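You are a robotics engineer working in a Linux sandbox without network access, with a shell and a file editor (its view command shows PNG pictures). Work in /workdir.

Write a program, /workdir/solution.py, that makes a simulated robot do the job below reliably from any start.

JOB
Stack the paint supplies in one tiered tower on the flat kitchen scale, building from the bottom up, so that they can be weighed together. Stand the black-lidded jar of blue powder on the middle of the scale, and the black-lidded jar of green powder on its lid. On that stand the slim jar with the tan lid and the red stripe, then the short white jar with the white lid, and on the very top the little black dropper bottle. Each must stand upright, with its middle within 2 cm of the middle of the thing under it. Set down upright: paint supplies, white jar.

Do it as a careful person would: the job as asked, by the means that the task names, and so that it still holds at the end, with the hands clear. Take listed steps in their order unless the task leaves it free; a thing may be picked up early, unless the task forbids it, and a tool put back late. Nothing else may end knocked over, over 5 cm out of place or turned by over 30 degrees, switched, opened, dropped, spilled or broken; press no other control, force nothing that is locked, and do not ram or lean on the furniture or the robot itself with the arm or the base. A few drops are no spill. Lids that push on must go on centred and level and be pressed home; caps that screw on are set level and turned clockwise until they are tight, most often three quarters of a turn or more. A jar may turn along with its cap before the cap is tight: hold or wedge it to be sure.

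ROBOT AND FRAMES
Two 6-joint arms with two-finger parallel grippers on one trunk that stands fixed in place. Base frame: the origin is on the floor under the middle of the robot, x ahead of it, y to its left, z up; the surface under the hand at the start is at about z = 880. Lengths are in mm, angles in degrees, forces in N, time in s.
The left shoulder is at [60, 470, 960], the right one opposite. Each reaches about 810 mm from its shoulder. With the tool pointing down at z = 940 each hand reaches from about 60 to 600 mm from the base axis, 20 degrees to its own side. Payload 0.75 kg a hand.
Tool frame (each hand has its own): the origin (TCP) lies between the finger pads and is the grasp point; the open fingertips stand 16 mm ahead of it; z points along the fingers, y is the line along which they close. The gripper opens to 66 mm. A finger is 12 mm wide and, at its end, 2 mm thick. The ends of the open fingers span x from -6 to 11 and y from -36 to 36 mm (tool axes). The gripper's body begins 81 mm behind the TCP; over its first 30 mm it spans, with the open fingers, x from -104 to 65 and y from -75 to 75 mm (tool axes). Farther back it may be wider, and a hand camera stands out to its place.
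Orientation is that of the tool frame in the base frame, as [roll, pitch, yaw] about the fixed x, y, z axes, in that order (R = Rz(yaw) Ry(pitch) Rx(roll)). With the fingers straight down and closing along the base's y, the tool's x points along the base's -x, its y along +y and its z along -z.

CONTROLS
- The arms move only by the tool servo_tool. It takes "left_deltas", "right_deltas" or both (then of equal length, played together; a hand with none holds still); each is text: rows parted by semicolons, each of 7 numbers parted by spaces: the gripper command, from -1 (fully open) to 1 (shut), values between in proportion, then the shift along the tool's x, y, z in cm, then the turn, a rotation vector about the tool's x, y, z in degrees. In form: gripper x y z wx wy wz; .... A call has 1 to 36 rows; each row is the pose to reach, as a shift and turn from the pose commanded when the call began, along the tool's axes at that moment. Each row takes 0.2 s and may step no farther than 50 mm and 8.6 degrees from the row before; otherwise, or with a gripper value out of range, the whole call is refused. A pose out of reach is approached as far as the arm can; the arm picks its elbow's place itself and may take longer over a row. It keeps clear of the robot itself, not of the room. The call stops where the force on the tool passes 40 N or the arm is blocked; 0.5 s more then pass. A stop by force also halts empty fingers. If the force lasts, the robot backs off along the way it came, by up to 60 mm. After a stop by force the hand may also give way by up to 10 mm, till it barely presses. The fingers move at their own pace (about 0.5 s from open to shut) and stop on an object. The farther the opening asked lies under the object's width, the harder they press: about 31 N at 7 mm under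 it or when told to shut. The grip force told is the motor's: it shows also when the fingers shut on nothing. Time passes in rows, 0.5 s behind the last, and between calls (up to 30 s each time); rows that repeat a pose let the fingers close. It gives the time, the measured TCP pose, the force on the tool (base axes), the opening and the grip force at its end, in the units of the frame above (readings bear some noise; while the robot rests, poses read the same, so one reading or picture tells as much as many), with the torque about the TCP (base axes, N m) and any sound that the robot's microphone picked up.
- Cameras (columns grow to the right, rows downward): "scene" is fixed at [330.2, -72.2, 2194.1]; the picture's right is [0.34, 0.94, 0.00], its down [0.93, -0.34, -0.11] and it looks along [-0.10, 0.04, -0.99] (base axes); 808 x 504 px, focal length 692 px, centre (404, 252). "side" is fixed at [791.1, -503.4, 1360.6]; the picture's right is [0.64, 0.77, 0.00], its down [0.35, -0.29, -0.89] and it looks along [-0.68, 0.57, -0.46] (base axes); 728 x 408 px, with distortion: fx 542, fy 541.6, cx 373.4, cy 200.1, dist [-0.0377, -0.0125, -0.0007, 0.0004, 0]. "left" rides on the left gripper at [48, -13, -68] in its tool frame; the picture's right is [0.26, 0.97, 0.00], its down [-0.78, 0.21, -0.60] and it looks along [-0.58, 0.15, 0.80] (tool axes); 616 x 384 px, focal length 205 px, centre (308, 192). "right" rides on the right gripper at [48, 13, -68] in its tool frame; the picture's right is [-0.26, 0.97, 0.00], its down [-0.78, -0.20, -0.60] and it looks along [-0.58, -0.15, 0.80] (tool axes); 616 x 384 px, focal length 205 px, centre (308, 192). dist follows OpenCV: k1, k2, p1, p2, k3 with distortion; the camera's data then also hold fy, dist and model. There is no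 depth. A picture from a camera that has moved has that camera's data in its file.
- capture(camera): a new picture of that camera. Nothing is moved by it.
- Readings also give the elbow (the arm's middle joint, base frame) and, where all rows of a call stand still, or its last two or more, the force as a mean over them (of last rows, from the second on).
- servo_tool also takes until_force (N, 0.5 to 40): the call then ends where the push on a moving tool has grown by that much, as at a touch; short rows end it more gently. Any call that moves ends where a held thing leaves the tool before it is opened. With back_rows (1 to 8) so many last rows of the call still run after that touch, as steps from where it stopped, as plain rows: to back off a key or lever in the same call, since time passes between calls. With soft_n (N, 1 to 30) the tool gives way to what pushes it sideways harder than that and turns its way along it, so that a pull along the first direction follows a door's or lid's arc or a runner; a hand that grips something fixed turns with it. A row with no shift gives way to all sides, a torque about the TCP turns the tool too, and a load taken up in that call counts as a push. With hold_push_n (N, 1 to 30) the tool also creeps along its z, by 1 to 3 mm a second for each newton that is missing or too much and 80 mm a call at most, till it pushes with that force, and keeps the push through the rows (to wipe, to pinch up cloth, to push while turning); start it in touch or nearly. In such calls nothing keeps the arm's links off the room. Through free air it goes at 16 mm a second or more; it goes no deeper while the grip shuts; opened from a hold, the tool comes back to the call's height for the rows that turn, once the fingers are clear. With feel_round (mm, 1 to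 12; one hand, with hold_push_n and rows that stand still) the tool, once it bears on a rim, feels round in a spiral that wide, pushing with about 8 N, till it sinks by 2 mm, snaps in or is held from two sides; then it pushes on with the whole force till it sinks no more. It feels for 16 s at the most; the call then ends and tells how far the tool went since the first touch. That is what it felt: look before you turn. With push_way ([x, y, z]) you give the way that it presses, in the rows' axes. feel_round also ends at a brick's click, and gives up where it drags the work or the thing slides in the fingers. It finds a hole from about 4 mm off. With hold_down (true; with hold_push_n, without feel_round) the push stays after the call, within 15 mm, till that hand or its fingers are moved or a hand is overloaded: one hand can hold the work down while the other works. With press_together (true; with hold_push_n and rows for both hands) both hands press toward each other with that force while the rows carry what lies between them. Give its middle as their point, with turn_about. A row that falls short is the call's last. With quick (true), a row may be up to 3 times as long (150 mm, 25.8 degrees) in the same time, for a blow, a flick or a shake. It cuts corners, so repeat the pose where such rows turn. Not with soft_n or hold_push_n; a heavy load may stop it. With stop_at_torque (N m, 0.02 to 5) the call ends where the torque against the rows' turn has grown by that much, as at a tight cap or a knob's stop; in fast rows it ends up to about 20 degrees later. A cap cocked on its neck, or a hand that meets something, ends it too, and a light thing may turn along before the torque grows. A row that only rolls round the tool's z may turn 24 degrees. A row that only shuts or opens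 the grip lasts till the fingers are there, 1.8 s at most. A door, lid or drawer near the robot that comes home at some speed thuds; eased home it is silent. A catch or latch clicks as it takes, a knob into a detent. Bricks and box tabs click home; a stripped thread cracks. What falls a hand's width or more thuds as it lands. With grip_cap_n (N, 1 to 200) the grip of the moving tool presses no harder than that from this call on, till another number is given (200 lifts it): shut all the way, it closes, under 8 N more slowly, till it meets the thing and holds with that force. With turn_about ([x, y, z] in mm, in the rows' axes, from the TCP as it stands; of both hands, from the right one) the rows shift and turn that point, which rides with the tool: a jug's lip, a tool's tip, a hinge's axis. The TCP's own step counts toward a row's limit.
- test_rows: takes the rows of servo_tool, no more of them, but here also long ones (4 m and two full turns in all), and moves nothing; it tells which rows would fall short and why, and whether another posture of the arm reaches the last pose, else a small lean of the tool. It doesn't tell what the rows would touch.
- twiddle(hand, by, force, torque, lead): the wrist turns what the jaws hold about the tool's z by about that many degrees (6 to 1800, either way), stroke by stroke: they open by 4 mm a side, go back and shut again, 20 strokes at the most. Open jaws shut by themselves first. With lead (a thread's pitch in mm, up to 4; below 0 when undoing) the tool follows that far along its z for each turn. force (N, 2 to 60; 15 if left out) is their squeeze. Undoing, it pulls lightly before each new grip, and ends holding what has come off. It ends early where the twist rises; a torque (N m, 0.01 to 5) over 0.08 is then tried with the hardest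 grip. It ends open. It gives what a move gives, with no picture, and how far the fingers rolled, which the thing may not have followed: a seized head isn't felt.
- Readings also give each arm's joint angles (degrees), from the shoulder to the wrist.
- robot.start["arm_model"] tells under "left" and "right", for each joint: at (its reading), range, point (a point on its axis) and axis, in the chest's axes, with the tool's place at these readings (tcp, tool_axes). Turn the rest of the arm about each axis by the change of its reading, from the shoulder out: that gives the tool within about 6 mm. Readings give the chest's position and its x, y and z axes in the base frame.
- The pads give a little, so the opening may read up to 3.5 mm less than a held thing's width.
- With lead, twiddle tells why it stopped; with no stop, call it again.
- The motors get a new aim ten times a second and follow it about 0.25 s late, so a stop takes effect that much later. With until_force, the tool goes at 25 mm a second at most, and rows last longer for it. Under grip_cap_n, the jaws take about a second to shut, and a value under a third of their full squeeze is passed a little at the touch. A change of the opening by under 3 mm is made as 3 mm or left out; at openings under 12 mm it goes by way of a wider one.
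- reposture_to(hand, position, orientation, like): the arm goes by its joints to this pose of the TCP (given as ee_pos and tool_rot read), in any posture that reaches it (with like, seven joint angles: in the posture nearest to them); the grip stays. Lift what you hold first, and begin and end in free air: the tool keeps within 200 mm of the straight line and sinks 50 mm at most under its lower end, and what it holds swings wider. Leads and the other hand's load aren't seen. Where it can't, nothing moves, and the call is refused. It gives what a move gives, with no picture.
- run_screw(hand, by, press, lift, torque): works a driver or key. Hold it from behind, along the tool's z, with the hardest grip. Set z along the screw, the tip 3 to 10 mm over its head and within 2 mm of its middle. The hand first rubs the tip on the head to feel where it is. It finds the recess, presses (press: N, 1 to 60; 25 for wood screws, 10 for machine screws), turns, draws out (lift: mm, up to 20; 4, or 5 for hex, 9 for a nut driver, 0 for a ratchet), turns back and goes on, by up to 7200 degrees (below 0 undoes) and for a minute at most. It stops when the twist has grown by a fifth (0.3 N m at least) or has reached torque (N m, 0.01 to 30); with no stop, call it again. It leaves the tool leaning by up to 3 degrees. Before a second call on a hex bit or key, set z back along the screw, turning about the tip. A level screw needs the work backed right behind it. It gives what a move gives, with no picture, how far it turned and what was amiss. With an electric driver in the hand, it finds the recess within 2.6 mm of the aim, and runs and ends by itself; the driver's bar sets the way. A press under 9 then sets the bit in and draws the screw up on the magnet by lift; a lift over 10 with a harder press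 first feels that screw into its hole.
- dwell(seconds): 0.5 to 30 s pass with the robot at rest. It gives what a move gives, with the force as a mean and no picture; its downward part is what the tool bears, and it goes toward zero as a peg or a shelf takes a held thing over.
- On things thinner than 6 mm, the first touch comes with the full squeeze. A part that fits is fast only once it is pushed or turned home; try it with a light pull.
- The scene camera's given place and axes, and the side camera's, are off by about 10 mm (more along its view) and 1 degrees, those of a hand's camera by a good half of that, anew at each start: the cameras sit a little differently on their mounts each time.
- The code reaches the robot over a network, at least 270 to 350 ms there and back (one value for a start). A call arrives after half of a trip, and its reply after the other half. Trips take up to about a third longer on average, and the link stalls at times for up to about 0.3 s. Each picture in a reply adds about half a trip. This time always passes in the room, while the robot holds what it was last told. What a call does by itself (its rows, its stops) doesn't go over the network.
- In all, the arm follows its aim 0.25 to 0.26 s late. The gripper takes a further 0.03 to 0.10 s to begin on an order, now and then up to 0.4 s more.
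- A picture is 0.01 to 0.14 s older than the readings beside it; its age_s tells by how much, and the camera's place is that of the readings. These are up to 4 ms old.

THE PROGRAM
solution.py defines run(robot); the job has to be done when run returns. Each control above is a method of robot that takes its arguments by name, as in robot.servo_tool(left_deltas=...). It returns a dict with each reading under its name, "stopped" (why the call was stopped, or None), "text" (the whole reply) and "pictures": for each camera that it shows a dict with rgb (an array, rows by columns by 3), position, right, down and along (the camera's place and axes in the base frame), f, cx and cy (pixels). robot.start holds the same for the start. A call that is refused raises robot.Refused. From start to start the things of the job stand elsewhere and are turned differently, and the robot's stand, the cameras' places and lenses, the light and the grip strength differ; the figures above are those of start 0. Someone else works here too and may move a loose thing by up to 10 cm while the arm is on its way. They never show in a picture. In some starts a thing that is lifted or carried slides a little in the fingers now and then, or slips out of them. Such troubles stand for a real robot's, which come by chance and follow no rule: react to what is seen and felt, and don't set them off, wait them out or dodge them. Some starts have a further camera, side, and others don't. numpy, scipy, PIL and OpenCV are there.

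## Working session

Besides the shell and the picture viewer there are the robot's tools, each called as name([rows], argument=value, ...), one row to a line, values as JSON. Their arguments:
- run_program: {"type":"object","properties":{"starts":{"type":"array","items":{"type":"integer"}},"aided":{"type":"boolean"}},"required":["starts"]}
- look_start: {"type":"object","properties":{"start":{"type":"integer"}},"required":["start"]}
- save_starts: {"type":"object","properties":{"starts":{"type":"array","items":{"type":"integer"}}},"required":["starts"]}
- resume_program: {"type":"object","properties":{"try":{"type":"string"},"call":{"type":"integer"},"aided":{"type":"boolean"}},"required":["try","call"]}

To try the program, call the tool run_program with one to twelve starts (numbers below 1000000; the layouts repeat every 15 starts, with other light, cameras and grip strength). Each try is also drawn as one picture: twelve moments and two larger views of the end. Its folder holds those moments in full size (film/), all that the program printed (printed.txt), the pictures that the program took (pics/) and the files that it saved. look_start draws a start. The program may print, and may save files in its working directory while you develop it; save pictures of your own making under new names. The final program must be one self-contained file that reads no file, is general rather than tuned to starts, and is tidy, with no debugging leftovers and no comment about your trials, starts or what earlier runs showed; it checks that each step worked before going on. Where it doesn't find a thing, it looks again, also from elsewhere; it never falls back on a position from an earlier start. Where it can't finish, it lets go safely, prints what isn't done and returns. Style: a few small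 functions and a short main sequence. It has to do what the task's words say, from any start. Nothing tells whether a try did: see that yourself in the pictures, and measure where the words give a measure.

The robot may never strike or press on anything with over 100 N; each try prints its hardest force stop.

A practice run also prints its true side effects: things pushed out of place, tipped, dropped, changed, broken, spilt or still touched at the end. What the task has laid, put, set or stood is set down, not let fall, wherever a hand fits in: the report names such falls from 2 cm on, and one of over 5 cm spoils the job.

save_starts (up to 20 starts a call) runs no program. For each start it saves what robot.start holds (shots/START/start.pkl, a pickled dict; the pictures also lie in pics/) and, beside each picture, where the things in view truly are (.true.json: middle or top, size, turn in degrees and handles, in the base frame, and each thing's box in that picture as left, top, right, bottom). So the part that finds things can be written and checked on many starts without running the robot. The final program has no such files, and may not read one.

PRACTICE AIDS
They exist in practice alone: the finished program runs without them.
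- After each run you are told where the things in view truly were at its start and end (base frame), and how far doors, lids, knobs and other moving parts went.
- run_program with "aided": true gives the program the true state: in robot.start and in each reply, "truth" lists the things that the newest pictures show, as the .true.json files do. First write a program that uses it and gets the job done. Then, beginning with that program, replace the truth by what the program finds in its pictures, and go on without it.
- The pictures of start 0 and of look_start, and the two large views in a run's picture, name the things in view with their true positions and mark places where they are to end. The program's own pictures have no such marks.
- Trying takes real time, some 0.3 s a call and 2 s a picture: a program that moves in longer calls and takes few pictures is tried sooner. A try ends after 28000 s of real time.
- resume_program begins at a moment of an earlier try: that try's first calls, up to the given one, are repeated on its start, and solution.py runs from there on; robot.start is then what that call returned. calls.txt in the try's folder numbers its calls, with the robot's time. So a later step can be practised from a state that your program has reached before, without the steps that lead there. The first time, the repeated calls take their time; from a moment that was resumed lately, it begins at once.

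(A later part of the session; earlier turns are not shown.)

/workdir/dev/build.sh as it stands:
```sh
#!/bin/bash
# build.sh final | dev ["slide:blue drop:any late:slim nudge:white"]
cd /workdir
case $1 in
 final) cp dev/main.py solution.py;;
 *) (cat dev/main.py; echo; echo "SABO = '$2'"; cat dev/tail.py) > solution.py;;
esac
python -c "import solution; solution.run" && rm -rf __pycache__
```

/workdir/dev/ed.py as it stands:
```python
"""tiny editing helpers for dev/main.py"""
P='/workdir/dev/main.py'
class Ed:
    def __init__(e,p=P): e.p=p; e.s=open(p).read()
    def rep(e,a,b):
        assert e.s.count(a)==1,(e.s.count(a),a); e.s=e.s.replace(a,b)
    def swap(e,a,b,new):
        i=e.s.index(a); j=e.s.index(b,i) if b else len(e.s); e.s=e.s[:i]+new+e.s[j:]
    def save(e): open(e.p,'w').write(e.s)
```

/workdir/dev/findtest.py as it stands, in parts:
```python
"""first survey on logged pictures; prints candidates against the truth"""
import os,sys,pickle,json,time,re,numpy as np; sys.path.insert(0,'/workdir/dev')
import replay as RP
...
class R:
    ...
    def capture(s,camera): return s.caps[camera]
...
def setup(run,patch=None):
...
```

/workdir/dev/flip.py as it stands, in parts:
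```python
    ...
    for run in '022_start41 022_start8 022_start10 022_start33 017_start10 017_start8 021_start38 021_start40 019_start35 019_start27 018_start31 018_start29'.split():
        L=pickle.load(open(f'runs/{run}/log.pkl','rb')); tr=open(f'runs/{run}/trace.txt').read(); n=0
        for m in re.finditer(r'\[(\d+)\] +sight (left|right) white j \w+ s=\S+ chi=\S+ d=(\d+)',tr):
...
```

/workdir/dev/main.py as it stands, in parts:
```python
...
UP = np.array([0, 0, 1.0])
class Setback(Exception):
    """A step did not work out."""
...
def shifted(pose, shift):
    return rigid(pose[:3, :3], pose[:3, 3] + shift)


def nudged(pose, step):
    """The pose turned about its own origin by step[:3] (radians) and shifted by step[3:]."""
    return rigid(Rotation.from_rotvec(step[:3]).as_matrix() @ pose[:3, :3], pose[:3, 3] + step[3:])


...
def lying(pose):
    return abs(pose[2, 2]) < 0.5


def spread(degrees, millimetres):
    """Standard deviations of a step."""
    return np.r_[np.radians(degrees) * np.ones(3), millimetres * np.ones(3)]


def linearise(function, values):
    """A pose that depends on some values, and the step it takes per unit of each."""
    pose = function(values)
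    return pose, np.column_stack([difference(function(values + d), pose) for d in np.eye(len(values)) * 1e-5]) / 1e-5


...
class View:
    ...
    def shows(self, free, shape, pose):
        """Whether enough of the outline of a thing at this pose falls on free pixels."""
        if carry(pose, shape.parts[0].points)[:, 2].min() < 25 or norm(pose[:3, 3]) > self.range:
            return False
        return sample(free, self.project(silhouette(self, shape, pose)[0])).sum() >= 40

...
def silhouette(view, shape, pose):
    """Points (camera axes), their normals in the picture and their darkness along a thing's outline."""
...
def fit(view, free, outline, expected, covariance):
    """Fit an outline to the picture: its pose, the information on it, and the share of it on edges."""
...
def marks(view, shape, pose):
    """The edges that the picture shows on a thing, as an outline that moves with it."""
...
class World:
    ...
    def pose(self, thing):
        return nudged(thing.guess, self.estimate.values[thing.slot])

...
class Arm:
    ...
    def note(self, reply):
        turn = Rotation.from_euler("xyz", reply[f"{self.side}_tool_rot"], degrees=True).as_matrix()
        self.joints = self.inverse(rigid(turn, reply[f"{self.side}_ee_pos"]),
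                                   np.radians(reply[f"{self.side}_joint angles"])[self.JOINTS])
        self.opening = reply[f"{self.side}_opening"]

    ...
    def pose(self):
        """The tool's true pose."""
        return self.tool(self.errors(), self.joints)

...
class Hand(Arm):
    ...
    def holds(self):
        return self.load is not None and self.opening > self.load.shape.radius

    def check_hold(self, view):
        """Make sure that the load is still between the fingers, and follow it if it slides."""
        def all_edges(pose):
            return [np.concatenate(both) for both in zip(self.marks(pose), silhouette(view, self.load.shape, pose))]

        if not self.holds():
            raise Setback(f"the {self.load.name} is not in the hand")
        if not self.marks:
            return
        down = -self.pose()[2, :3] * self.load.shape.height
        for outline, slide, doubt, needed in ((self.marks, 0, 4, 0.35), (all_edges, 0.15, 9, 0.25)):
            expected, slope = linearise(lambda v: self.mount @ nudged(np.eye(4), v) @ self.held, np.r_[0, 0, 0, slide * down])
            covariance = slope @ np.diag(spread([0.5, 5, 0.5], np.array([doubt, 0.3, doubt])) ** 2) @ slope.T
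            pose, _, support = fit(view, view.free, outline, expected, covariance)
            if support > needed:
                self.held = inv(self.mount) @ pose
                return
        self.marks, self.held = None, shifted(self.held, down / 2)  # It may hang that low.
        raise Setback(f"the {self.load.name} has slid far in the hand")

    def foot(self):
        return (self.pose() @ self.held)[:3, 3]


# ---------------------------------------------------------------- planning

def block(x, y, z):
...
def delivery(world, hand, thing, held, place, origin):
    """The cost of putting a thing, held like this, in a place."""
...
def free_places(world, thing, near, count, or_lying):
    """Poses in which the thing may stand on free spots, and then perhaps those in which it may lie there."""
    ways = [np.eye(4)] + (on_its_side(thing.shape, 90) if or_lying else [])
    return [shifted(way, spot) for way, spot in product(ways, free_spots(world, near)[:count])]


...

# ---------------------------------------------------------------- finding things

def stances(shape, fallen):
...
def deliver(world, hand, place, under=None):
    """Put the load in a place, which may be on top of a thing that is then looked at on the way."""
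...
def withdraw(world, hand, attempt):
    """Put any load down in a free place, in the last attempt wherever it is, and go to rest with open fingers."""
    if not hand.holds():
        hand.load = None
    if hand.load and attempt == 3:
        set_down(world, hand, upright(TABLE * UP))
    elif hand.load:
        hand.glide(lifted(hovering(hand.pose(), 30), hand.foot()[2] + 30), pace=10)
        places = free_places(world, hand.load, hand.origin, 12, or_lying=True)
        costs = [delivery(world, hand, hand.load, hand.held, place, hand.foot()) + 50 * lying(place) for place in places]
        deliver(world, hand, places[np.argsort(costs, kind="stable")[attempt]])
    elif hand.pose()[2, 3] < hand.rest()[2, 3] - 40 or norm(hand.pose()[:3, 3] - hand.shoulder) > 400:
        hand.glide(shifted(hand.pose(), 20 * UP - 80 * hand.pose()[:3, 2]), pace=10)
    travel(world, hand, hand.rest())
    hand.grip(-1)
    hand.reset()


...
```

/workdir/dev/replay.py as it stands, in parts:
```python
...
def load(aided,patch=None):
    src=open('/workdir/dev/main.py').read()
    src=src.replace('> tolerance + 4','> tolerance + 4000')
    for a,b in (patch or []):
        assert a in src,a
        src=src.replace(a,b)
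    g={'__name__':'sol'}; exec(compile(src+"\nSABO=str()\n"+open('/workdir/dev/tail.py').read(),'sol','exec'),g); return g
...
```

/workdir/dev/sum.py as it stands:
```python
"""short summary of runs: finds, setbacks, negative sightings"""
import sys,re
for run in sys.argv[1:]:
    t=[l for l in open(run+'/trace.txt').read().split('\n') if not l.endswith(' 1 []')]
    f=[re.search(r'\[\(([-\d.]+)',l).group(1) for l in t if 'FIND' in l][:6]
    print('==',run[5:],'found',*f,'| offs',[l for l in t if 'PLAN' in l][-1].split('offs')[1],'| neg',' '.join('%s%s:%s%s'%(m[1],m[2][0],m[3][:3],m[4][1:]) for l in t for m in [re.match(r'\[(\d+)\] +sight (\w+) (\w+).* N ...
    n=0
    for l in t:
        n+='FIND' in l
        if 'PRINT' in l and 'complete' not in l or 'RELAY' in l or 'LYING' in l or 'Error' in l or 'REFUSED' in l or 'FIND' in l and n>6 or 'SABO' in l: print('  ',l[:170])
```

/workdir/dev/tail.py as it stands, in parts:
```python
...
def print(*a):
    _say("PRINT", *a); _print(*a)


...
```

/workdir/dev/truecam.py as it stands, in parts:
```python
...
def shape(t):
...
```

```bash
cd /workdir && export OMP_NUM_THREADS=1 OPENBLAS_NUM_THREADS=1 && cat > dev/holdtest.py <<'E'
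"""in-hand tracking on logged frames where it was weak: supports and shifts of several outlines"""
import sys,re,pickle,numpy as np; sys.path.insert(0,'/workdir/dev')
import findtest as F, later as Lt
from scipy.spatial.transform import Rotation as Ro
from numpy.linalg import inv,norm
for run in sys.argv[1:]:
    g,w,o,hands,T=F.setup('runs/'+run,Lt.PATCH); L=pickle.load(open(f'runs/{run}/log.pkl','rb')); ref=None
    for l in open(f'runs/{run}/trace.txt').read().split('\n'):
        m=re.search(r'PLAN (\w+).* (left|right) cost \S+ height (\d+) tilt (-?\d+)',l)
        if m: th=[t for t in w.things if t.name.startswith(m[1])][0]; h=hands[m[2]=='right']; tilt=int(m[4]); ref=None; flip=int(m[3])<12; shown=0; continue
        m=re.match(r'\[(\d+)\] +hold .*open=([\d.]+) s=([\d.]+) foot .* in \[(.*?)\] lean',l)
        if not m or flip or ref and (float(m[3])>.33 or shown>1): continue
        i=int(m[1]); h.opening=float(m[2]); h.joints=np.radians([r for a,kw,r in L[:i] if isinstance(r,dict) and h.side+'_joint angles' in r][-1][h.side+'_joint angles'])[h.JOINTS]; v=h.capture(L[i][2]); S=th.shape
        if ref is None:
            held=g['rigid'](Ro.from_euler('y',90+tilt,degrees=True).as_matrix().T,np.array(m[4].split(),float)); ref=g['marks'](v,S,h.mount@held); op0=h.opening; continue
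        sil=lambda p:g['silhouette'](v,S,p); both=lambda p:[np.concatenate(b) for b in zip(ref(p),sil(p))]; down=-h.pose()[2,:3]*S.height; s=''; shown+=1
        for n,outline,slide,doubt in (('marks',ref,0,4),('sil',sil,0,4),('both',both,0,4),('wide',both,.15,9)):
            e,sl=g['linearise'](lambda x:h.mount@g['nudged'](np.eye(4),x)@held,np.r_[0,0,0,slide*down]); cov=sl@np.diag(g['spread']([.5,5,.5],np.array([doubt,.3,doubt]))**2)@sl.T
            p,_,sup=g['fit'](v,v.free,outline,e,cov); s+=' %s %.2f/%.0f'%(n,sup,norm((p-h.mount@held)[:3,3]))
        print(run[4:].replace('start',''),i,th.name[:5],'op %+.1f'%(h.opening-op0),'was',m[3],s,flush=True)
E
python dev/holdtest.py 023_start10 023_start39 023_start26 023_start33 022_start41 022_start8 022_start39 $(cd runs; ls -d 016_*) 2>&1 | tail -45
```

```text
10 202 white op +0.0 was 0.25  marks 0.18/3 sil 0.41/3 both 0.25/2 wide 0.23/8
39 147 white op +0.0 was 0.26  marks 0.28/0 sil 0.55/5 both 0.30/1 wide 0.30/1
39 149 white op +0.0 was 0.23  marks 0.29/0 sil 0.55/5 both 0.25/1 wide 0.29/1
39 230 white op +0.0 was 0.25  marks 0.20/8 sil 0.41/2 both 0.27/1 wide 0.25/1
39 232 white op +0.0 was 0.22  marks 0.24/10 sil 0.40/1 both 0.23/1 wide 0.23/2
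39 332 dropp op -0.4 was 0.31  marks 0.28/1 sil 0.70/5 both 0.30/1 wide 0.31/1
39 334 dropp op -0.4 was 0.30  marks 0.28/0 sil 0.69/5 both 0.30/2 wide 0.28/2
26 171 white op +0.0 was 0.24  marks 0.28/5 sil 0.42/1 both 0.21/1 wide 0.21/2
26 213 white op -1.3 was 0.27  marks 0.25/4 sil 0.47/4 both 0.29/4 wide 0.28/4
26 215 white op -1.3 was 0.25  marks 0.26/5 sil 0.48/4 both 0.26/4 wide 0.27/4
33 168 white op +0.0 was 0.31  marks 0.24/2 sil 0.53/1 both 0.33/1 wide 0.32/1
33 170 white op +0.0 was 0.32  marks 0.27/2 sil 0.51/1 both 0.33/1 wide 0.34/1
41 156 white op +0.0 was 0.31  marks 0.27/1 sil 0.47/3 both 0.28/3 wide 0.26/3
41 158 white op +0.0 was 0.26  marks 0.25/1 sil 0.42/3 both 0.28/3 wide 0.27/3
8 20 blue  op -11.5 was 0.14  marks 0.12/1 sil 0.15/7 both 0.11/1 wide 0.13/21
39 18 blue  op -1.2 was 0.30  marks 0.15/5 sil 0.13/6 both 0.13/6 wide 0.30/27
39 20 blue  op -3.4 was 0.19  marks 0.14/11 sil 0.12/5 both 0.10/9 wide 0.16/24
4 22 blue  op +0.0 was 0.31  marks 0.16/6 sil 0.16/6 both 0.15/7 wide 0.36/22
4 24 blue  op +0.0 was 0.31  marks 0.15/4 sil 0.17/5 both 0.10/2 wide 0.33/21
4 58 green op +0.0 was 0.27  marks 0.20/17 sil 0.21/14 both 0.15/14 wide 0.16/21
4 60 green op +0.0 was 0.28  marks 0.19/17 sil 0.21/15 both 0.16/15 wide 0.26/20
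4 148 slim  op +0.3 was 0.31  marks 0.18/6 sil 0.15/9 both 0.15/8 wide 0.29/20
4 150 slim  op +0.3 was 0.31  marks 0.15/6 sil 0.16/9 both 0.15/8 wide 0.34/19
5 26 blue  op -12.4 was 0.20  marks 0.14/3 sil 0.23/13 both 0.10/3 wide 0.32/36
5 193 slim  op +0.0 was 0.32  marks 0.33/14 sil 0.46/14 both 0.36/13 wide 0.36/13
5 194 slim  op +0.0 was 0.33  marks 0.32/14 sil 0.47/14 both 0.36/13 wide 0.36/13
```

```bash
cd /workdir && python - <<'E'
import sys; sys.path.insert(0,'dev')
from ed import Ed
e=Ed()
e.swap('''    def check_hold(self, view):''','''    def foot(self):''','''    def check_hold(self, view):
        """Make sure that the load is still between the fingers, and follow it if it slides."""
        def rim(pose):
            return silhouette(view, self.load.shape, pose)

        def all_edges(pose):
            return [np.concatenate(both) for both in zip(self.marks(pose), rim(pose))]

        if not self.holds():
            raise Setback(f"the {self.load.name} is not in the hand")
        if not self.marks:
            return
        down = -self.pose()[2, :3] * self.load.shape.height
        for outline, slide, doubt, needed in ((self.marks, 0, 4, 0.35), (all_edges, 0.15, 9, 0.25), (rim, 0, 4, 0.35)):
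            expected, slope = linearise(lambda step: self.mount @ nudged(np.eye(4), step) @ self.held,
                                        np.r_[0, 0, 0, slide * down])
            covariance = slope @ np.diag(spread([0.5, 5, 0.5], np.array([doubt, 0.3, doubt])) ** 2) @ slope.T
            pose, _, support = fit(view, view.free, outline, expected, covariance)
            if support > needed:
                if outline is not rim:  # The rim alone is too coarse a measure.
                    self.held = inv(self.mount) @ pose
                return
        self.marks, self.held = None, shifted(self.held, down / 2)  # It may hang that low.
        raise Setback(f"the {self.load.name} has slid far in the hand")

''')
e.rep('''        places = free_places(world, hand.load, hand.origin, 12, or_lying=True)
        costs = [delivery(world, hand, hand.load, hand.held, place, hand.foot()) + 50 * lying(place) for place in places]
        deliver(world, hand, places[np.argsort(costs, kind="stable")[attempt]])
''','''        deliver(world, hand, places_of_refuge(world, hand)[attempt])
''')
e.rep('''# ---------------------------------------------------------------- finding things
''','''def refuges(world, hand):
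    """Free places for a hand's load, the easiest first; it is laid down only if it cannot well be stood."""
    def cost(place):
        return 50 * lying(place) + delivery(world, hand, hand.load, hand.held, shifted(place, 4 * UP), hand.foot())

    return sorted(free_places(world, hand.load, hand.origin, 12, or_lying=True), key=cost)


# ---------------------------------------------------------------- finding things
''')
e.rep("places_of_refuge","refuges")
e.save()
E
cp dev/main.py dev/main_v8.py; dev/build.sh dev
```

```text
(no output)
```

run_program(starts=[44,45,46,47,48,49])

```text
start 44: the program ran to its end; ended at 383 s after 228 calls; force stops 0; side effects: none; picture: runs/024_start44/film.png
truly, at the start (base frame, mm): powder paint jar middle [242.0, 108.0, 923.0], turned -145.0 degrees; kitchen scale middle [403.0, -61.0, 889.0], turned 178.0 degrees; powder paint jar middle [416.0, -238.0, 923.0], turned 53.0 degrees; lid middle [242.0, 108.0, 962.0], turned -145.0 degrees; pigment jar middle [262.0, -183.0, 921.0], turned 45.0 degrees; lid middle [416.0, -238.0, 962.0], turned 53.0 degrees; glitter jar middle [460.0, 120.0, 897.0], turned -90.0 degrees; lid middle [262.0, -183.0, 962.0], turned 45.0 degrees; scent dropper middle [400.0, 230.0, 902.0], turned -90.0 degrees; lid middle [460.0, 120.0, 913.0], turned -90.0 degrees; kitchen scale tare button middle [351.0, 27.0, 899.0], slid to -0.0 (shut 0.0, open 2.0); dropper cap middle [400.0, 230.0, 928.0], turned -90.0 degrees; gas valve knob middle [610.0, -282.0, 1076.0], turned to 90.0 degrees (shut 0.0, open 180.0); igniter button middle [612.0, -319.0, 1096.0], slid to -0.0 (shut 0.0, open 5.0); gas torch middle [619.0, -312.0, 1109.0], turned -75.0 degrees; locking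 forceps middle [544.0, -8.0, 886.0], turned -76.0 degrees
truly, at the end (base frame, mm): powder paint jar middle [409.0, -62.0, 941.0], turned -138.0 degrees; kitchen scale middle [403.0, -61.0, 889.0], turned 178.0 degrees; powder paint jar middle [407.0, -62.0, 1030.0], turned 67.0 degrees; lid middle [409.0, -62.0, 980.0], turned -138.0 degrees; pigment jar middle [406.0, -64.0, 1118.0], turned 34.0 degrees; lid middle [407.0, -62.0, 1069.0], turned 67.0 degrees; glitter jar middle [405.0, -64.0, 1180.0], turned -106.0 degrees; lid middle [406.0, -64.0, 1159.0], turned 34.0 degrees; scent dropper middle [403.0, -63.0, 1223.0], turned -112.0 degrees; lid middle [405.0, -64.0, 1196.0], turned -106.0 degrees; dropper cap middle [403.0, -63.0, 1249.0], turned -112.0 degrees; skirt collar pack middle [535.0, 346.0, 897.0], turned -89.0 degrees; skirt collar pack middle [534.0, 396.0, 897.0], turned -89.0 degrees; kitchen scale tare button middle [351.0, 27.0, 899.0], slid to -0.0 (shut 0.0, open 2.0); bead string middle [536.0, 294.0, 896.0], turned -89.0 degrees; bead string middle [535.0, 285.0, 896.0], turned -89.0 degrees
truly, parts that move: kitchen scale tare button slides from 0 (shut) to 2 (open) mm: -0 at the start, -0 to -0 on the way, -0 at the end; gas valve knob turns from 0 (shut) to 180 (open) degrees: 90 at the start, 90 to 90 on the way, 90 at the end; igniter button slides from 0 (shut) to 5 (open) mm: -0 at the start, -0 to -0 on the way, -0 at the end; forceps ring handle turns from 0 (shut) to 24 (open) degrees: 0 at the start, 0 to 0 on the way, 0 at the end; powder box latch turns from 0 (shut) to 115 (open) degrees: 115 at the start, 115 to 115 on the way, 115 at the end
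the slim jar has slid far in the hand
The tower is complete.

start 45: the program ran to its end; ended at 293 s after 176 calls; force stops 0; side effects: none; picture: runs/024_start45/film.png
truly, at the start (base frame, mm): powder paint jar middle [292.0, 265.0, 923.0], turned 96.0 degrees; kitchen scale middle [343.0, -24.0, 889.0], turned -105.0 degrees; powder paint jar middle [397.0, -263.0, 923.0], turned -108.0 degrees; lid middle [292.0, 265.0, 962.0], turned 95.0 degrees; pigment jar middle [271.0, -280.0, 921.0], turned 112.0 degrees; lid middle [397.0, -263.0, 962.0], turned -108.0 degrees; glitter jar middle [460.0, 120.0, 897.0], turned -90.0 degrees; lid middle [271.0, -280.0, 962.0], turned 112.0 degrees; scent dropper middle [400.0, 230.0, 902.0], turned -90.0 degrees; lid middle [460.0, 120.0, 913.0], turned -90.0 degrees; kitchen scale tare button middle [246.0, -55.0, 899.0], slid to -0.0 (shut 0.0, open 2.0); dropper cap middle [400.0, 230.0, 928.0], turned -90.0 degrees; locking forceps middle [544.0, -8.0, 886.0], turned -76.0 degrees; forceps ring handle middle [556.0, 14.0, 885.0], turned to 0.0 degrees (shut 0.0, open 24.0); gas valve knob middle [611.0, -282.0, 1076.0], turned to 90.0 degrees (shut 0.0, open 180.0); bead string middle [535.0, 285.0, 896.0], turned -89.0 degrees
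truly, at the end (base frame, mm): powder paint jar middle [343.0, -23.0, 941.0], turned 76.0 degrees; kitchen scale middle [343.0, -24.0, 889.0], turned -105.0 degrees; powder paint jar middle [345.0, -24.0, 1030.0], turned -82.0 degrees; lid middle [343.0, -23.0, 980.0], turned 76.0 degrees; pigment jar middle [344.0, -26.0, 1118.0], turned 128.0 degrees; lid middle [345.0, -24.0, 1069.0], turned -82.0 degrees; glitter jar middle [345.0, -27.0, 1180.0], turned -109.0 degrees; lid middle [344.0, -26.0, 1159.0], turned 128.0 degrees; scent dropper middle [342.0, -26.0, 1223.0], turned -127.0 degrees; lid middle [345.0, -27.0, 1196.0], turned -109.0 degrees; kitchen scale tare button middle [246.0, -55.0, 899.0], slid to -0.0 (shut 0.0, open 2.0); dropper cap middle [342.0, -26.0, 1249.0], turned -127.0 degrees; skirt collar pack middle [535.0, 346.0, 897.0], turned -89.0 degrees; bead string middle [536.0, 294.0, 896.0], turned -89.0 degrees; skirt collar pack middle [534.0, 396.0, 897.0], turned -89.0 degrees; bead string middle [535.0, 285.0, 896.0], turned -89.0 degrees
truly, parts that move: kitchen scale tare button slides from 0 (shut) to 2 (open) mm: -0 at the start, -0 to -0 on the way, -0 at the end; forceps ring handle turns from 0 (shut) to 24 (open) degrees: 0 at the start, 0 to 0 on the way, 0 at the end; gas valve knob turns from 0 (shut) to 180 (open) degrees: 90 at the start, 90 to 90 on the way, 90 at the end; igniter button slides from 0 (shut) to 5 (open) mm: -0 at the start, -0 to -0 on the way, -0 at the end; powder box latch turns from 0 (shut) to 115 (open) degrees: 115 at the start, 115 to 115 on the way, 115 at the end; microwave door turns from 0 (shut) to 100 (open) degrees: 0 at the start, 0 to 0 on the way, 0 at the end
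The tower is complete.

start 46: the program ran to its end; ended at 295 s after 182 calls; force stops 0; side effects: none; picture: runs/024_start46/film.png
truly, at the start (base frame, mm): powder paint jar middle [256.0, 303.0, 923.0], turned -121.0 degrees; kitchen scale middle [406.0, 15.0, 889.0], turned -1.0 degrees; powder paint jar middle [322.0, -145.0, 923.0], turned 9.0 degrees; lid middle [256.0, 303.0, 962.0], turned -121.0 degrees; pigment jar middle [249.0, -165.0, 921.0], turned -153.0 degrees; lid middle [322.0, -145.0, 962.0], turned 9.0 degrees; glitter jar middle [460.0, 220.0, 897.0], turned -90.0 degrees; lid middle [249.0, -165.0, 962.0], turned -153.0 degrees; scent dropper middle [400.0, 330.0, 902.0], turned -90.0 degrees; lid middle [460.0, 220.0, 913.0], turned -90.0 degrees; dropper cap middle [400.0, 330.0, 928.0], turned -90.0 degrees; kitchen scale tare button middle [459.0, -72.0, 899.0], slid to -0.0 (shut 0.0, open 2.0); gas valve knob middle [611.0, -182.0, 1076.0], turned to 90.0 degrees (shut 0.0, open 180.0); locking forceps middle [544.0, 92.0, 886.0], turned -76.0 degrees; igniter button middle [612.0, -219.0, 1096.0], slid to -0.0 (shut 0.0, open 5.0); gas torch middle [619.0, -212.0, 1109.0], turned -75.0 degrees
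truly, at the end (base frame, mm): powder paint jar middle [408.0, 9.0, 941.0], turned -133.0 degrees; kitchen scale middle [406.0, 15.0, 889.0], turned -1.0 degrees; powder paint jar middle [410.0, 8.0, 1030.0], turned 23.0 degrees; lid middle [408.0, 9.0, 980.0], turned -133.0 degrees; pigment jar middle [406.0, 9.0, 1118.0], turned -158.0 degrees; lid middle [410.0, 8.0, 1069.0], turned 23.0 degrees; glitter jar middle [407.0, 8.0, 1180.0], turned -110.0 degrees; lid middle [406.0, 9.0, 1159.0], turned -158.0 degrees; scent dropper middle [404.0, 11.0, 1223.0], turned -120.0 degrees; lid middle [407.0, 8.0, 1196.0], turned -110.0 degrees; teaspoon middle [485.0, -470.0, 887.0], turned -82.0 degrees; bead string middle [535.0, 385.0, 896.0], turned -89.0 degrees; bead string middle [536.0, 394.0, 896.0], turned -89.0 degrees; dropper cap middle [404.0, 11.0, 1249.0], turned -120.0 degrees; bead string middle [535.0, 381.0, 888.0], turned -89.0 degrees; bead string middle [537.0, 399.0, 888.0], turned -89.0 degrees
truly, parts that move: kitchen scale tare button slides from 0 (shut) to 2 (open) mm: -0 at the start, -0 to -0 on the way, -0 at the end; gas valve knob turns from 0 (shut) to 180 (open) degrees: 90 at the start, 90 to 90 on the way, 90 at the end; igniter button slides from 0 (shut) to 5 (open) mm: -0 at the start, -0 to -0 on the way, -0 at the end; bead box lid turns from 0 (shut) to 110 (open) degrees: -0 at the start, -0 to -0 on the way, -0 at the end; forceps ring handle turns from 0 (shut) to 24 (open) degrees: 0 at the start, 0 to 0 on the way, 0 at the end; powder box latch turns from 0 (shut) to 115 (open) degrees: 115 at the start, 115 to 115 on the way, 115 at the end
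The tower is complete.

start 47: the program ran to its end; ended at 310 s after 180 calls; force stops 0; side effects: none; picture: runs/024_start47/film.png
truly, at the start (base frame, mm): powder paint jar middle [363.0, 250.0, 923.0], turned -50.0 degrees; kitchen scale middle [380.0, 50.0, 889.0], turned -90.0 degrees; powder paint jar middle [415.0, -91.0, 923.0], turned -87.0 degrees; lid middle [363.0, 250.0, 962.0], turned -50.0 degrees; pigment jar middle [391.0, -204.0, 921.0], turned 88.0 degrees; lid middle [415.0, -91.0, 962.0], turned -88.0 degrees; glitter jar middle [460.0, 220.0, 897.0], turned -90.0 degrees; lid middle [391.0, -204.0, 962.0], turned 88.0 degrees; scent dropper middle [400.0, 330.0, 902.0], turned -90.0 degrees; lid middle [460.0, 220.0, 913.0], turned -90.0 degrees; dropper cap middle [400.0, 330.0, 928.0], turned -90.0 degrees; kitchen scale tare button middle [294.0, -5.0, 899.0], slid to -0.0 (shut 0.0, open 2.0); teaspoon middle [485.0, -470.0, 887.0], turned -82.0 degrees; jig middle [532.0, -450.0, 887.0], turned -85.0 degrees; locking forceps middle [544.0, 92.0, 886.0], turned -76.0 degrees; jig middle [539.0, -517.0, 887.0], turned -81.0 degrees
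truly, at the end (base frame, mm): powder paint jar middle [383.0, 54.0, 941.0], turned -67.0 degrees; kitchen scale middle [380.0, 50.0, 889.0], turned -90.0 degrees; powder paint jar middle [383.0, 55.0, 1030.0], turned -76.0 degrees; lid middle [383.0, 54.0, 980.0], turned -67.0 degrees; pigment jar middle [383.0, 54.0, 1118.0], turned 106.0 degrees; lid middle [383.0, 55.0, 1069.0], turned -76.0 degrees; glitter jar middle [382.0, 55.0, 1180.0], turned -110.0 degrees; lid middle [382.0, 54.0, 1159.0], turned 106.0 degrees; scent dropper middle [378.0, 58.0, 1223.0], turned -124.0 degrees; lid middle [382.0, 55.0, 1196.0], turned -110.0 degrees; dropper cap middle [378.0, 58.0, 1249.0], turned -124.0 degrees; kitchen scale tare button middle [294.0, -5.0, 899.0], slid to -0.0 (shut 0.0, open 2.0); bead string middle [535.0, 385.0, 896.0], turned -89.0 degrees; teaspoon middle [485.0, -470.0, 887.0], turned -82.0 degrees; bead string middle [536.0, 394.0, 896.0], turned -89.0 degrees; bead string middle [535.0, 381.0, 888.0], turned -89.0 degrees
truly, parts that move: kitchen scale tare button slides from 0 (shut) to 2 (open) mm: -0 at the start, -0 to -0 on the way, -0 at the end; forceps ring handle turns from 0 (shut) to 24 (open) degrees: 0 at the start, 0 to 0 on the way, 0 at the end; powder box latch turns from 0 (shut) to 115 (open) degrees: 115 at the start, 115 to 115 on the way, 115 at the end; gas valve knob turns from 0 (shut) to 180 (open) degrees: 90 at the start, 90 to 90 on the way, 90 at the end; igniter button slides from 0 (shut) to 5 (open) mm: -0 at the start, -0 to -0 on the way, -0 at the end
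The tower is complete.

start 48: the program ran to its end; ended at 306 s after 180 calls; force stops 0; side effects: none; picture: runs/024_start48/film.png
truly, at the start (base frame, mm): powder paint jar middle [306.0, 321.0, 923.0], turned 59.0 degrees; kitchen scale middle [380.0, 50.0, 889.0], turned -90.0 degrees; powder paint jar middle [379.0, -96.0, 923.0], turned -94.0 degrees; lid middle [306.0, 321.0, 962.0], turned 59.0 degrees; pigment jar middle [259.0, -109.0, 921.0], turned -100.0 degrees; lid middle [379.0, -96.0, 962.0], turned -94.0 degrees; glitter jar middle [460.0, 220.0, 897.0], turned -90.0 degrees; lid middle [259.0, -109.0, 962.0], turned -100.0 degrees; scent dropper middle [400.0, 330.0, 902.0], turned -90.0 degrees; lid middle [460.0, 220.0, 913.0], turned -90.0 degrees; dropper cap middle [400.0, 330.0, 928.0], turned -90.0 degrees; kitchen scale tare button middle [294.0, -5.0, 899.0], slid to -0.0 (shut 0.0, open 2.0); teaspoon middle [485.0, -470.0, 887.0], turned -82.0 degrees; jig middle [532.0, -450.0, 887.0], turned -85.0 degrees; jig middle [539.0, -517.0, 887.0], turned -81.0 degrees; jig middle [563.0, -448.0, 887.0], turned -89.0 degrees
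truly, at the end (base frame, mm): powder paint jar middle [380.0, 51.0, 941.0], turned 39.0 degrees; kitchen scale middle [380.0, 50.0, 889.0], turned -90.0 degrees; powder paint jar middle [379.0, 50.0, 1030.0], turned -88.0 degrees; lid middle [380.0, 51.0, 980.0], turned 39.0 degrees; pigment jar middle [382.0, 49.0, 1118.0], turned -103.0 degrees; lid middle [379.0, 50.0, 1069.0], turned -88.0 degrees; glitter jar middle [381.0, 51.0, 1180.0], turned -110.0 degrees; lid middle [382.0, 49.0, 1159.0], turned -103.0 degrees; scent dropper middle [380.0, 52.0, 1223.0], turned -120.0 degrees; lid middle [381.0, 51.0, 1196.0], turned -110.0 degrees; dropper cap middle [380.0, 52.0, 1249.0], turned -120.0 degrees; kitchen scale tare button middle [294.0, -5.0, 899.0], slid to -0.0 (shut 0.0, open 2.0); teaspoon middle [485.0, -470.0, 887.0], turned -82.0 degrees; bead string middle [535.0, 385.0, 896.0], turned -89.0 degrees; bead string middle [536.0, 394.0, 896.0], turned -89.0 degrees; bead string middle [535.0, 381.0, 888.0], turned -89.0 degrees
truly, parts that move: kitchen scale tare button slides from 0 (shut) to 2 (open) mm: -0 at the start, -0 to -0 on the way, -0 at the end; forceps ring handle turns from 0 (shut) to 24 (open) degrees: 0 at the start, 0 to 0 on the way, 0 at the end; powder box latch turns from 0 (shut) to 115 (open) degrees: 115 at the start, 115 to 115 on the way, 115 at the end; gas valve knob turns from 0 (shut) to 180 (open) degrees: 90 at the start, 90 to 90 on the way, 90 at the end; igniter button slides from 0 (shut) to 5 (open) mm: -0 at the start, -0 to -0 on the way, -0 at the end
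The tower is complete.

start 49: the program ran to its end; ended at 305 s after 177 calls; force stops 0; side effects: none; picture: runs/024_start49/film.png
truly, at the start (base frame, mm): powder paint jar middle [241.0, 123.0, 923.0], turned 7.0 degrees; kitchen scale middle [380.0, -50.0, 889.0], turned -90.0 degrees; powder paint jar middle [354.0, -187.0, 923.0], turned 126.0 degrees; lid middle [241.0, 123.0, 962.0], turned 7.0 degrees; pigment jar middle [263.0, -377.0, 921.0], turned -143.0 degrees; lid middle [354.0, -187.0, 962.0], turned 126.0 degrees; glitter jar middle [460.0, 120.0, 897.0], turned -90.0 degrees; lid middle [263.0, -377.0, 962.0], turned -143.0 degrees; scent dropper middle [400.0, 230.0, 902.0], turned -90.0 degrees; lid middle [460.0, 120.0, 913.0], turned -90.0 degrees; kitchen scale tare button middle [294.0, -105.0, 899.0], slid to -0.0 (shut 0.0, open 2.0); dropper cap middle [400.0, 230.0, 928.0], turned -90.0 degrees; gas valve knob middle [611.0, -282.0, 1076.0], turned to 90.0 degrees (shut 0.0, open 180.0); igniter button middle [612.0, -319.0, 1096.0], slid to -0.0 (shut 0.0, open 5.0); gas torch middle [619.0, -312.0, 1109.0], turned -75.0 degrees; locking forceps middle [544.0, -8.0, 886.0], turned -76.0 degrees
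truly, at the end (base frame, mm): powder paint jar middle [381.0, -51.0, 941.0], turned 10.0 degrees; kitchen scale middle [380.0, -50.0, 889.0], turned -90.0 degrees; powder paint jar middle [380.0, -52.0, 1030.0], turned 133.0 degrees; lid middle [381.0, -51.0, 980.0], turned 10.0 degrees; pigment jar middle [380.0, -52.0, 1118.0], turned -115.0 degrees; lid middle [380.0, -52.0, 1069.0], turned 133.0 degrees; glitter jar middle [380.0, -53.0, 1180.0], turned -107.0 degrees; lid middle [380.0, -52.0, 1159.0], turned -115.0 degrees; scent dropper middle [379.0, -53.0, 1223.0], turned -113.0 degrees; lid middle [380.0, -53.0, 1196.0], turned -107.0 degrees; kitchen scale tare button middle [294.0, -105.0, 899.0], slid to -0.0 (shut 0.0, open 2.0); dropper cap middle [379.0, -53.0, 1249.0], turned -113.0 degrees; skirt collar pack middle [535.0, 346.0, 897.0], turned -89.0 degrees; skirt collar pack middle [534.0, 396.0, 897.0], turned -89.0 degrees; bead string middle [536.0, 294.0, 896.0], turned -89.0 degrees; bead string middle [535.0, 285.0, 896.0], turned -89.0 degrees
truly, parts that move: kitchen scale tare button slides from 0 (shut) to 2 (open) mm: -0 at the start, -0 to -0 on the way, -0 at the end; gas valve knob turns from 0 (shut) to 180 (open) degrees: 90 at the start, 90 to 90 on the way, 90 at the end; igniter button slides from 0 (shut) to 5 (open) mm: -0 at the start, -0 to -0 on the way, -0 at the end; forceps ring handle turns from 0 (shut) to 24 (open) degrees: 0 at the start, 0 to 0 on the way, 0 at the end; powder box latch turns from 0 (shut) to 115 (open) degrees: 115 at the start, 115 to 115 on the way, 115 at the end; microwave door turns from 0 (shut) to 100 (open) degrees: 0 at the start, 0 to 0 on the way, 0 at the end
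The tower is complete.
```

```bash
cd /workdir; ls runs/024_start44; python dev/sum.py runs/024_start4* | cut -c1-180; grep -B5 -m1 "slid far" runs/024_start44/trace.txt | grep hold | cut -c1-130
```

```text
calls.txt
film
film.png
log.pkl
out.pkl
pics
printed.txt
solution.py
trace.txt
== 024_start44 found 0.87 1.44 0.93 0.86 0.39 0.71 | offs  [3.6 1.4 3.8 0.9] | neg 14l:blu.30 227r:kit.59
   [85] PRINT the slim jar has slid far in the hand
== 024_start45 found 0.97 0.55 1.4 0.96 0.47 1.16 | offs  [1.2 3.  4.1 2.1] | neg 38s:kit.60 73s:kit.61 106s:gre.50 142s:gre.47 175s:gre.45
== 024_start46 found 1.31 1.06 0.59 0.83 0.45 0.73 | offs  [6.1 2.4 3.5 1.3] | neg 38r:kit.30 84r:whi.27 149l:blu.51
== 024_start47 found 0.95 1.45 1.0 0.7 0.57 0.39 | offs  [4.9 0.8 2.3 1.6] | neg 11l:gre.45 25l:sli.29 41s:kit.80 79s:kit.77 111s:kit.76 144s:kit.76 179s:kit.75
== 024_start48 found 1.07 0.64 0.72 0.44 0.56 0.98 | offs  [1.8 0.9 3.2 2.3] | neg 41r:kit.43 146r:whi.29 179r:whi.28
== 024_start49 found 0.99 1.38 1.05 0.85 0.59 0.99 | offs  [2.5 0.5 1.6 2. ] | neg 
[83]   hold slim ja open=38.1 s=0.62 foot [ 260.3 -187.9  880.3] in [29.4 -0.1 35.4] lean [0.  0.1] 
[85]   hold slim ja open=32.9 s=0.31 foot [ 254.9 -186.7  945.6] in [56.7 -0.3 68.6] lean [0.6 0.3] 
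```

View /workdir/runs/024_start44/film.png

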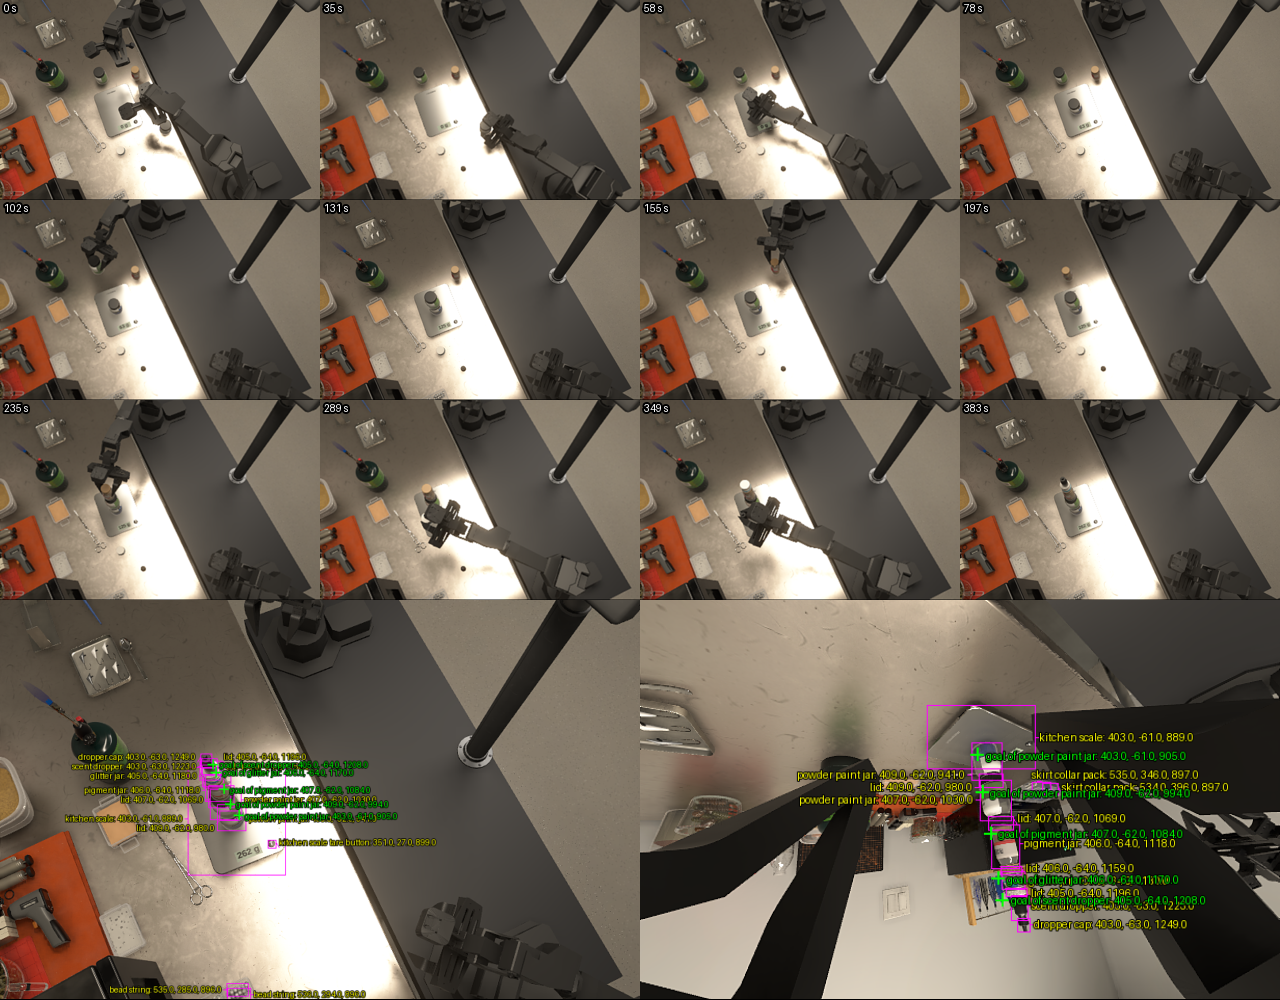

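```bash
cd /workdir && grep -E "sight scene kitchen|FIND kit" runs/024_start47/trace.txt | cut -c1-150 | head -8; grep -E "sight scene (kitchen|green)|FIND (kit|green)" runs/024_start45/trace.txt | cut -c1-150 | head -12;  grep -E "sight scene kitchen|FIND kit" runs/023_start39/trace.txt | cut -c1-150 | head -5
```

```text
[5] FIND kitchen scale  7 [(1.0, 0, '', [386, 54, 880]), (-0.09, 0, '', [323, 54, 880]), (-0.21, 0, '', [324, 225, 880])]
[41]   sight scene kitchen NEG s=0.80 chi=118.9 d=1064 miss [ 4.1 -1.4 19.3] 
[41] FIND kitchen scale  1 []
[79]   sight scene kitchen NEG s=0.77 chi=78.8 d=1063 miss [ 3.8 -0.5 16.2] 
[79] FIND kitchen scale  1 []
[111]   sight scene kitchen NEG s=0.76 chi=56.3 d=1063 miss [ 3.4  0.3 14. ] 
[111] FIND kitchen scale  1 []
[144]   sight scene kitchen NEG s=0.76 chi=46.4 d=1062 miss [ 3.   0.3 12.6] 
[5] FIND green powder jar  17 [(0.55, 0, '', [400, -248, 880]), (0.23, 2, '', [371, -281, 880]), (0.11, 2, '', [403, -267, 880])]
[5] FIND kitchen scale  7 [(1.4, 0, '', [341, -17, 880]), (-0.34, 0, '', [291, -199, 880]), (-1.0, 0, '', [376, -27, 880])]
[38]   sight scene green p ok s=0.69 chi=1.1 d=964 miss [ 0.4  0.7 -0.1] 
[38]   sight scene kitchen NEG s=0.60 chi=59.6 d=954 miss [-0.1  1.2 10.5] 
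[38] FIND kitchen scale  1 []
[73]   sight scene green p ok s=0.64 chi=4.9 d=838 miss [ 1.1  3.  -2.7] 
[73]   sight scene kitchen NEG s=0.61 chi=42.6 d=954 miss [1.2 1.7 9.4] 
[73] FIND kitchen scale  1 []
[106]   sight scene green p NEG s=0.50 chi=46.6 d=841 miss [ 1.   5.1 -1.7] 
[106]   sight scene kitchen ok s=0.63 chi=28.8 d=955 miss [0.9 1.3 8. ] 
[106] FIND kitchen scale  1 []
[142]   sight scene green p NEG s=0.47 chi=40.3 d=842 miss [ 0.4  4.8 -1.4] 
[5] FIND kitchen scale err [-1.6  9.   0.1] tilt 0 12 [(1.0, 1, '', [367, -76, 880]), (0.61, 1, '', [366, -51, 880]), (-0.16, 1, '', [352, -101, 880])
[38]   sight scene kitchen NEG s=0.29 chi=-1.0 d=1338 miss [-1.7  0.3  4.5] err [ 1.5  1.8 -0.1] tilt 0
[38] FIND kitchen scale err [ 1.3  1.6 -0.1] tilt 0 1 []
[68]   sight scene kitchen NEG s=0.28 chi=-1.0 d=1340 miss [ 0.  -0.6  4.4] err [ 0.4  0.4 -0.1] tilt 0
[68] FIND kitchen scale err [ 0.6  0.6 -0. ] tilt 0 1 []
```

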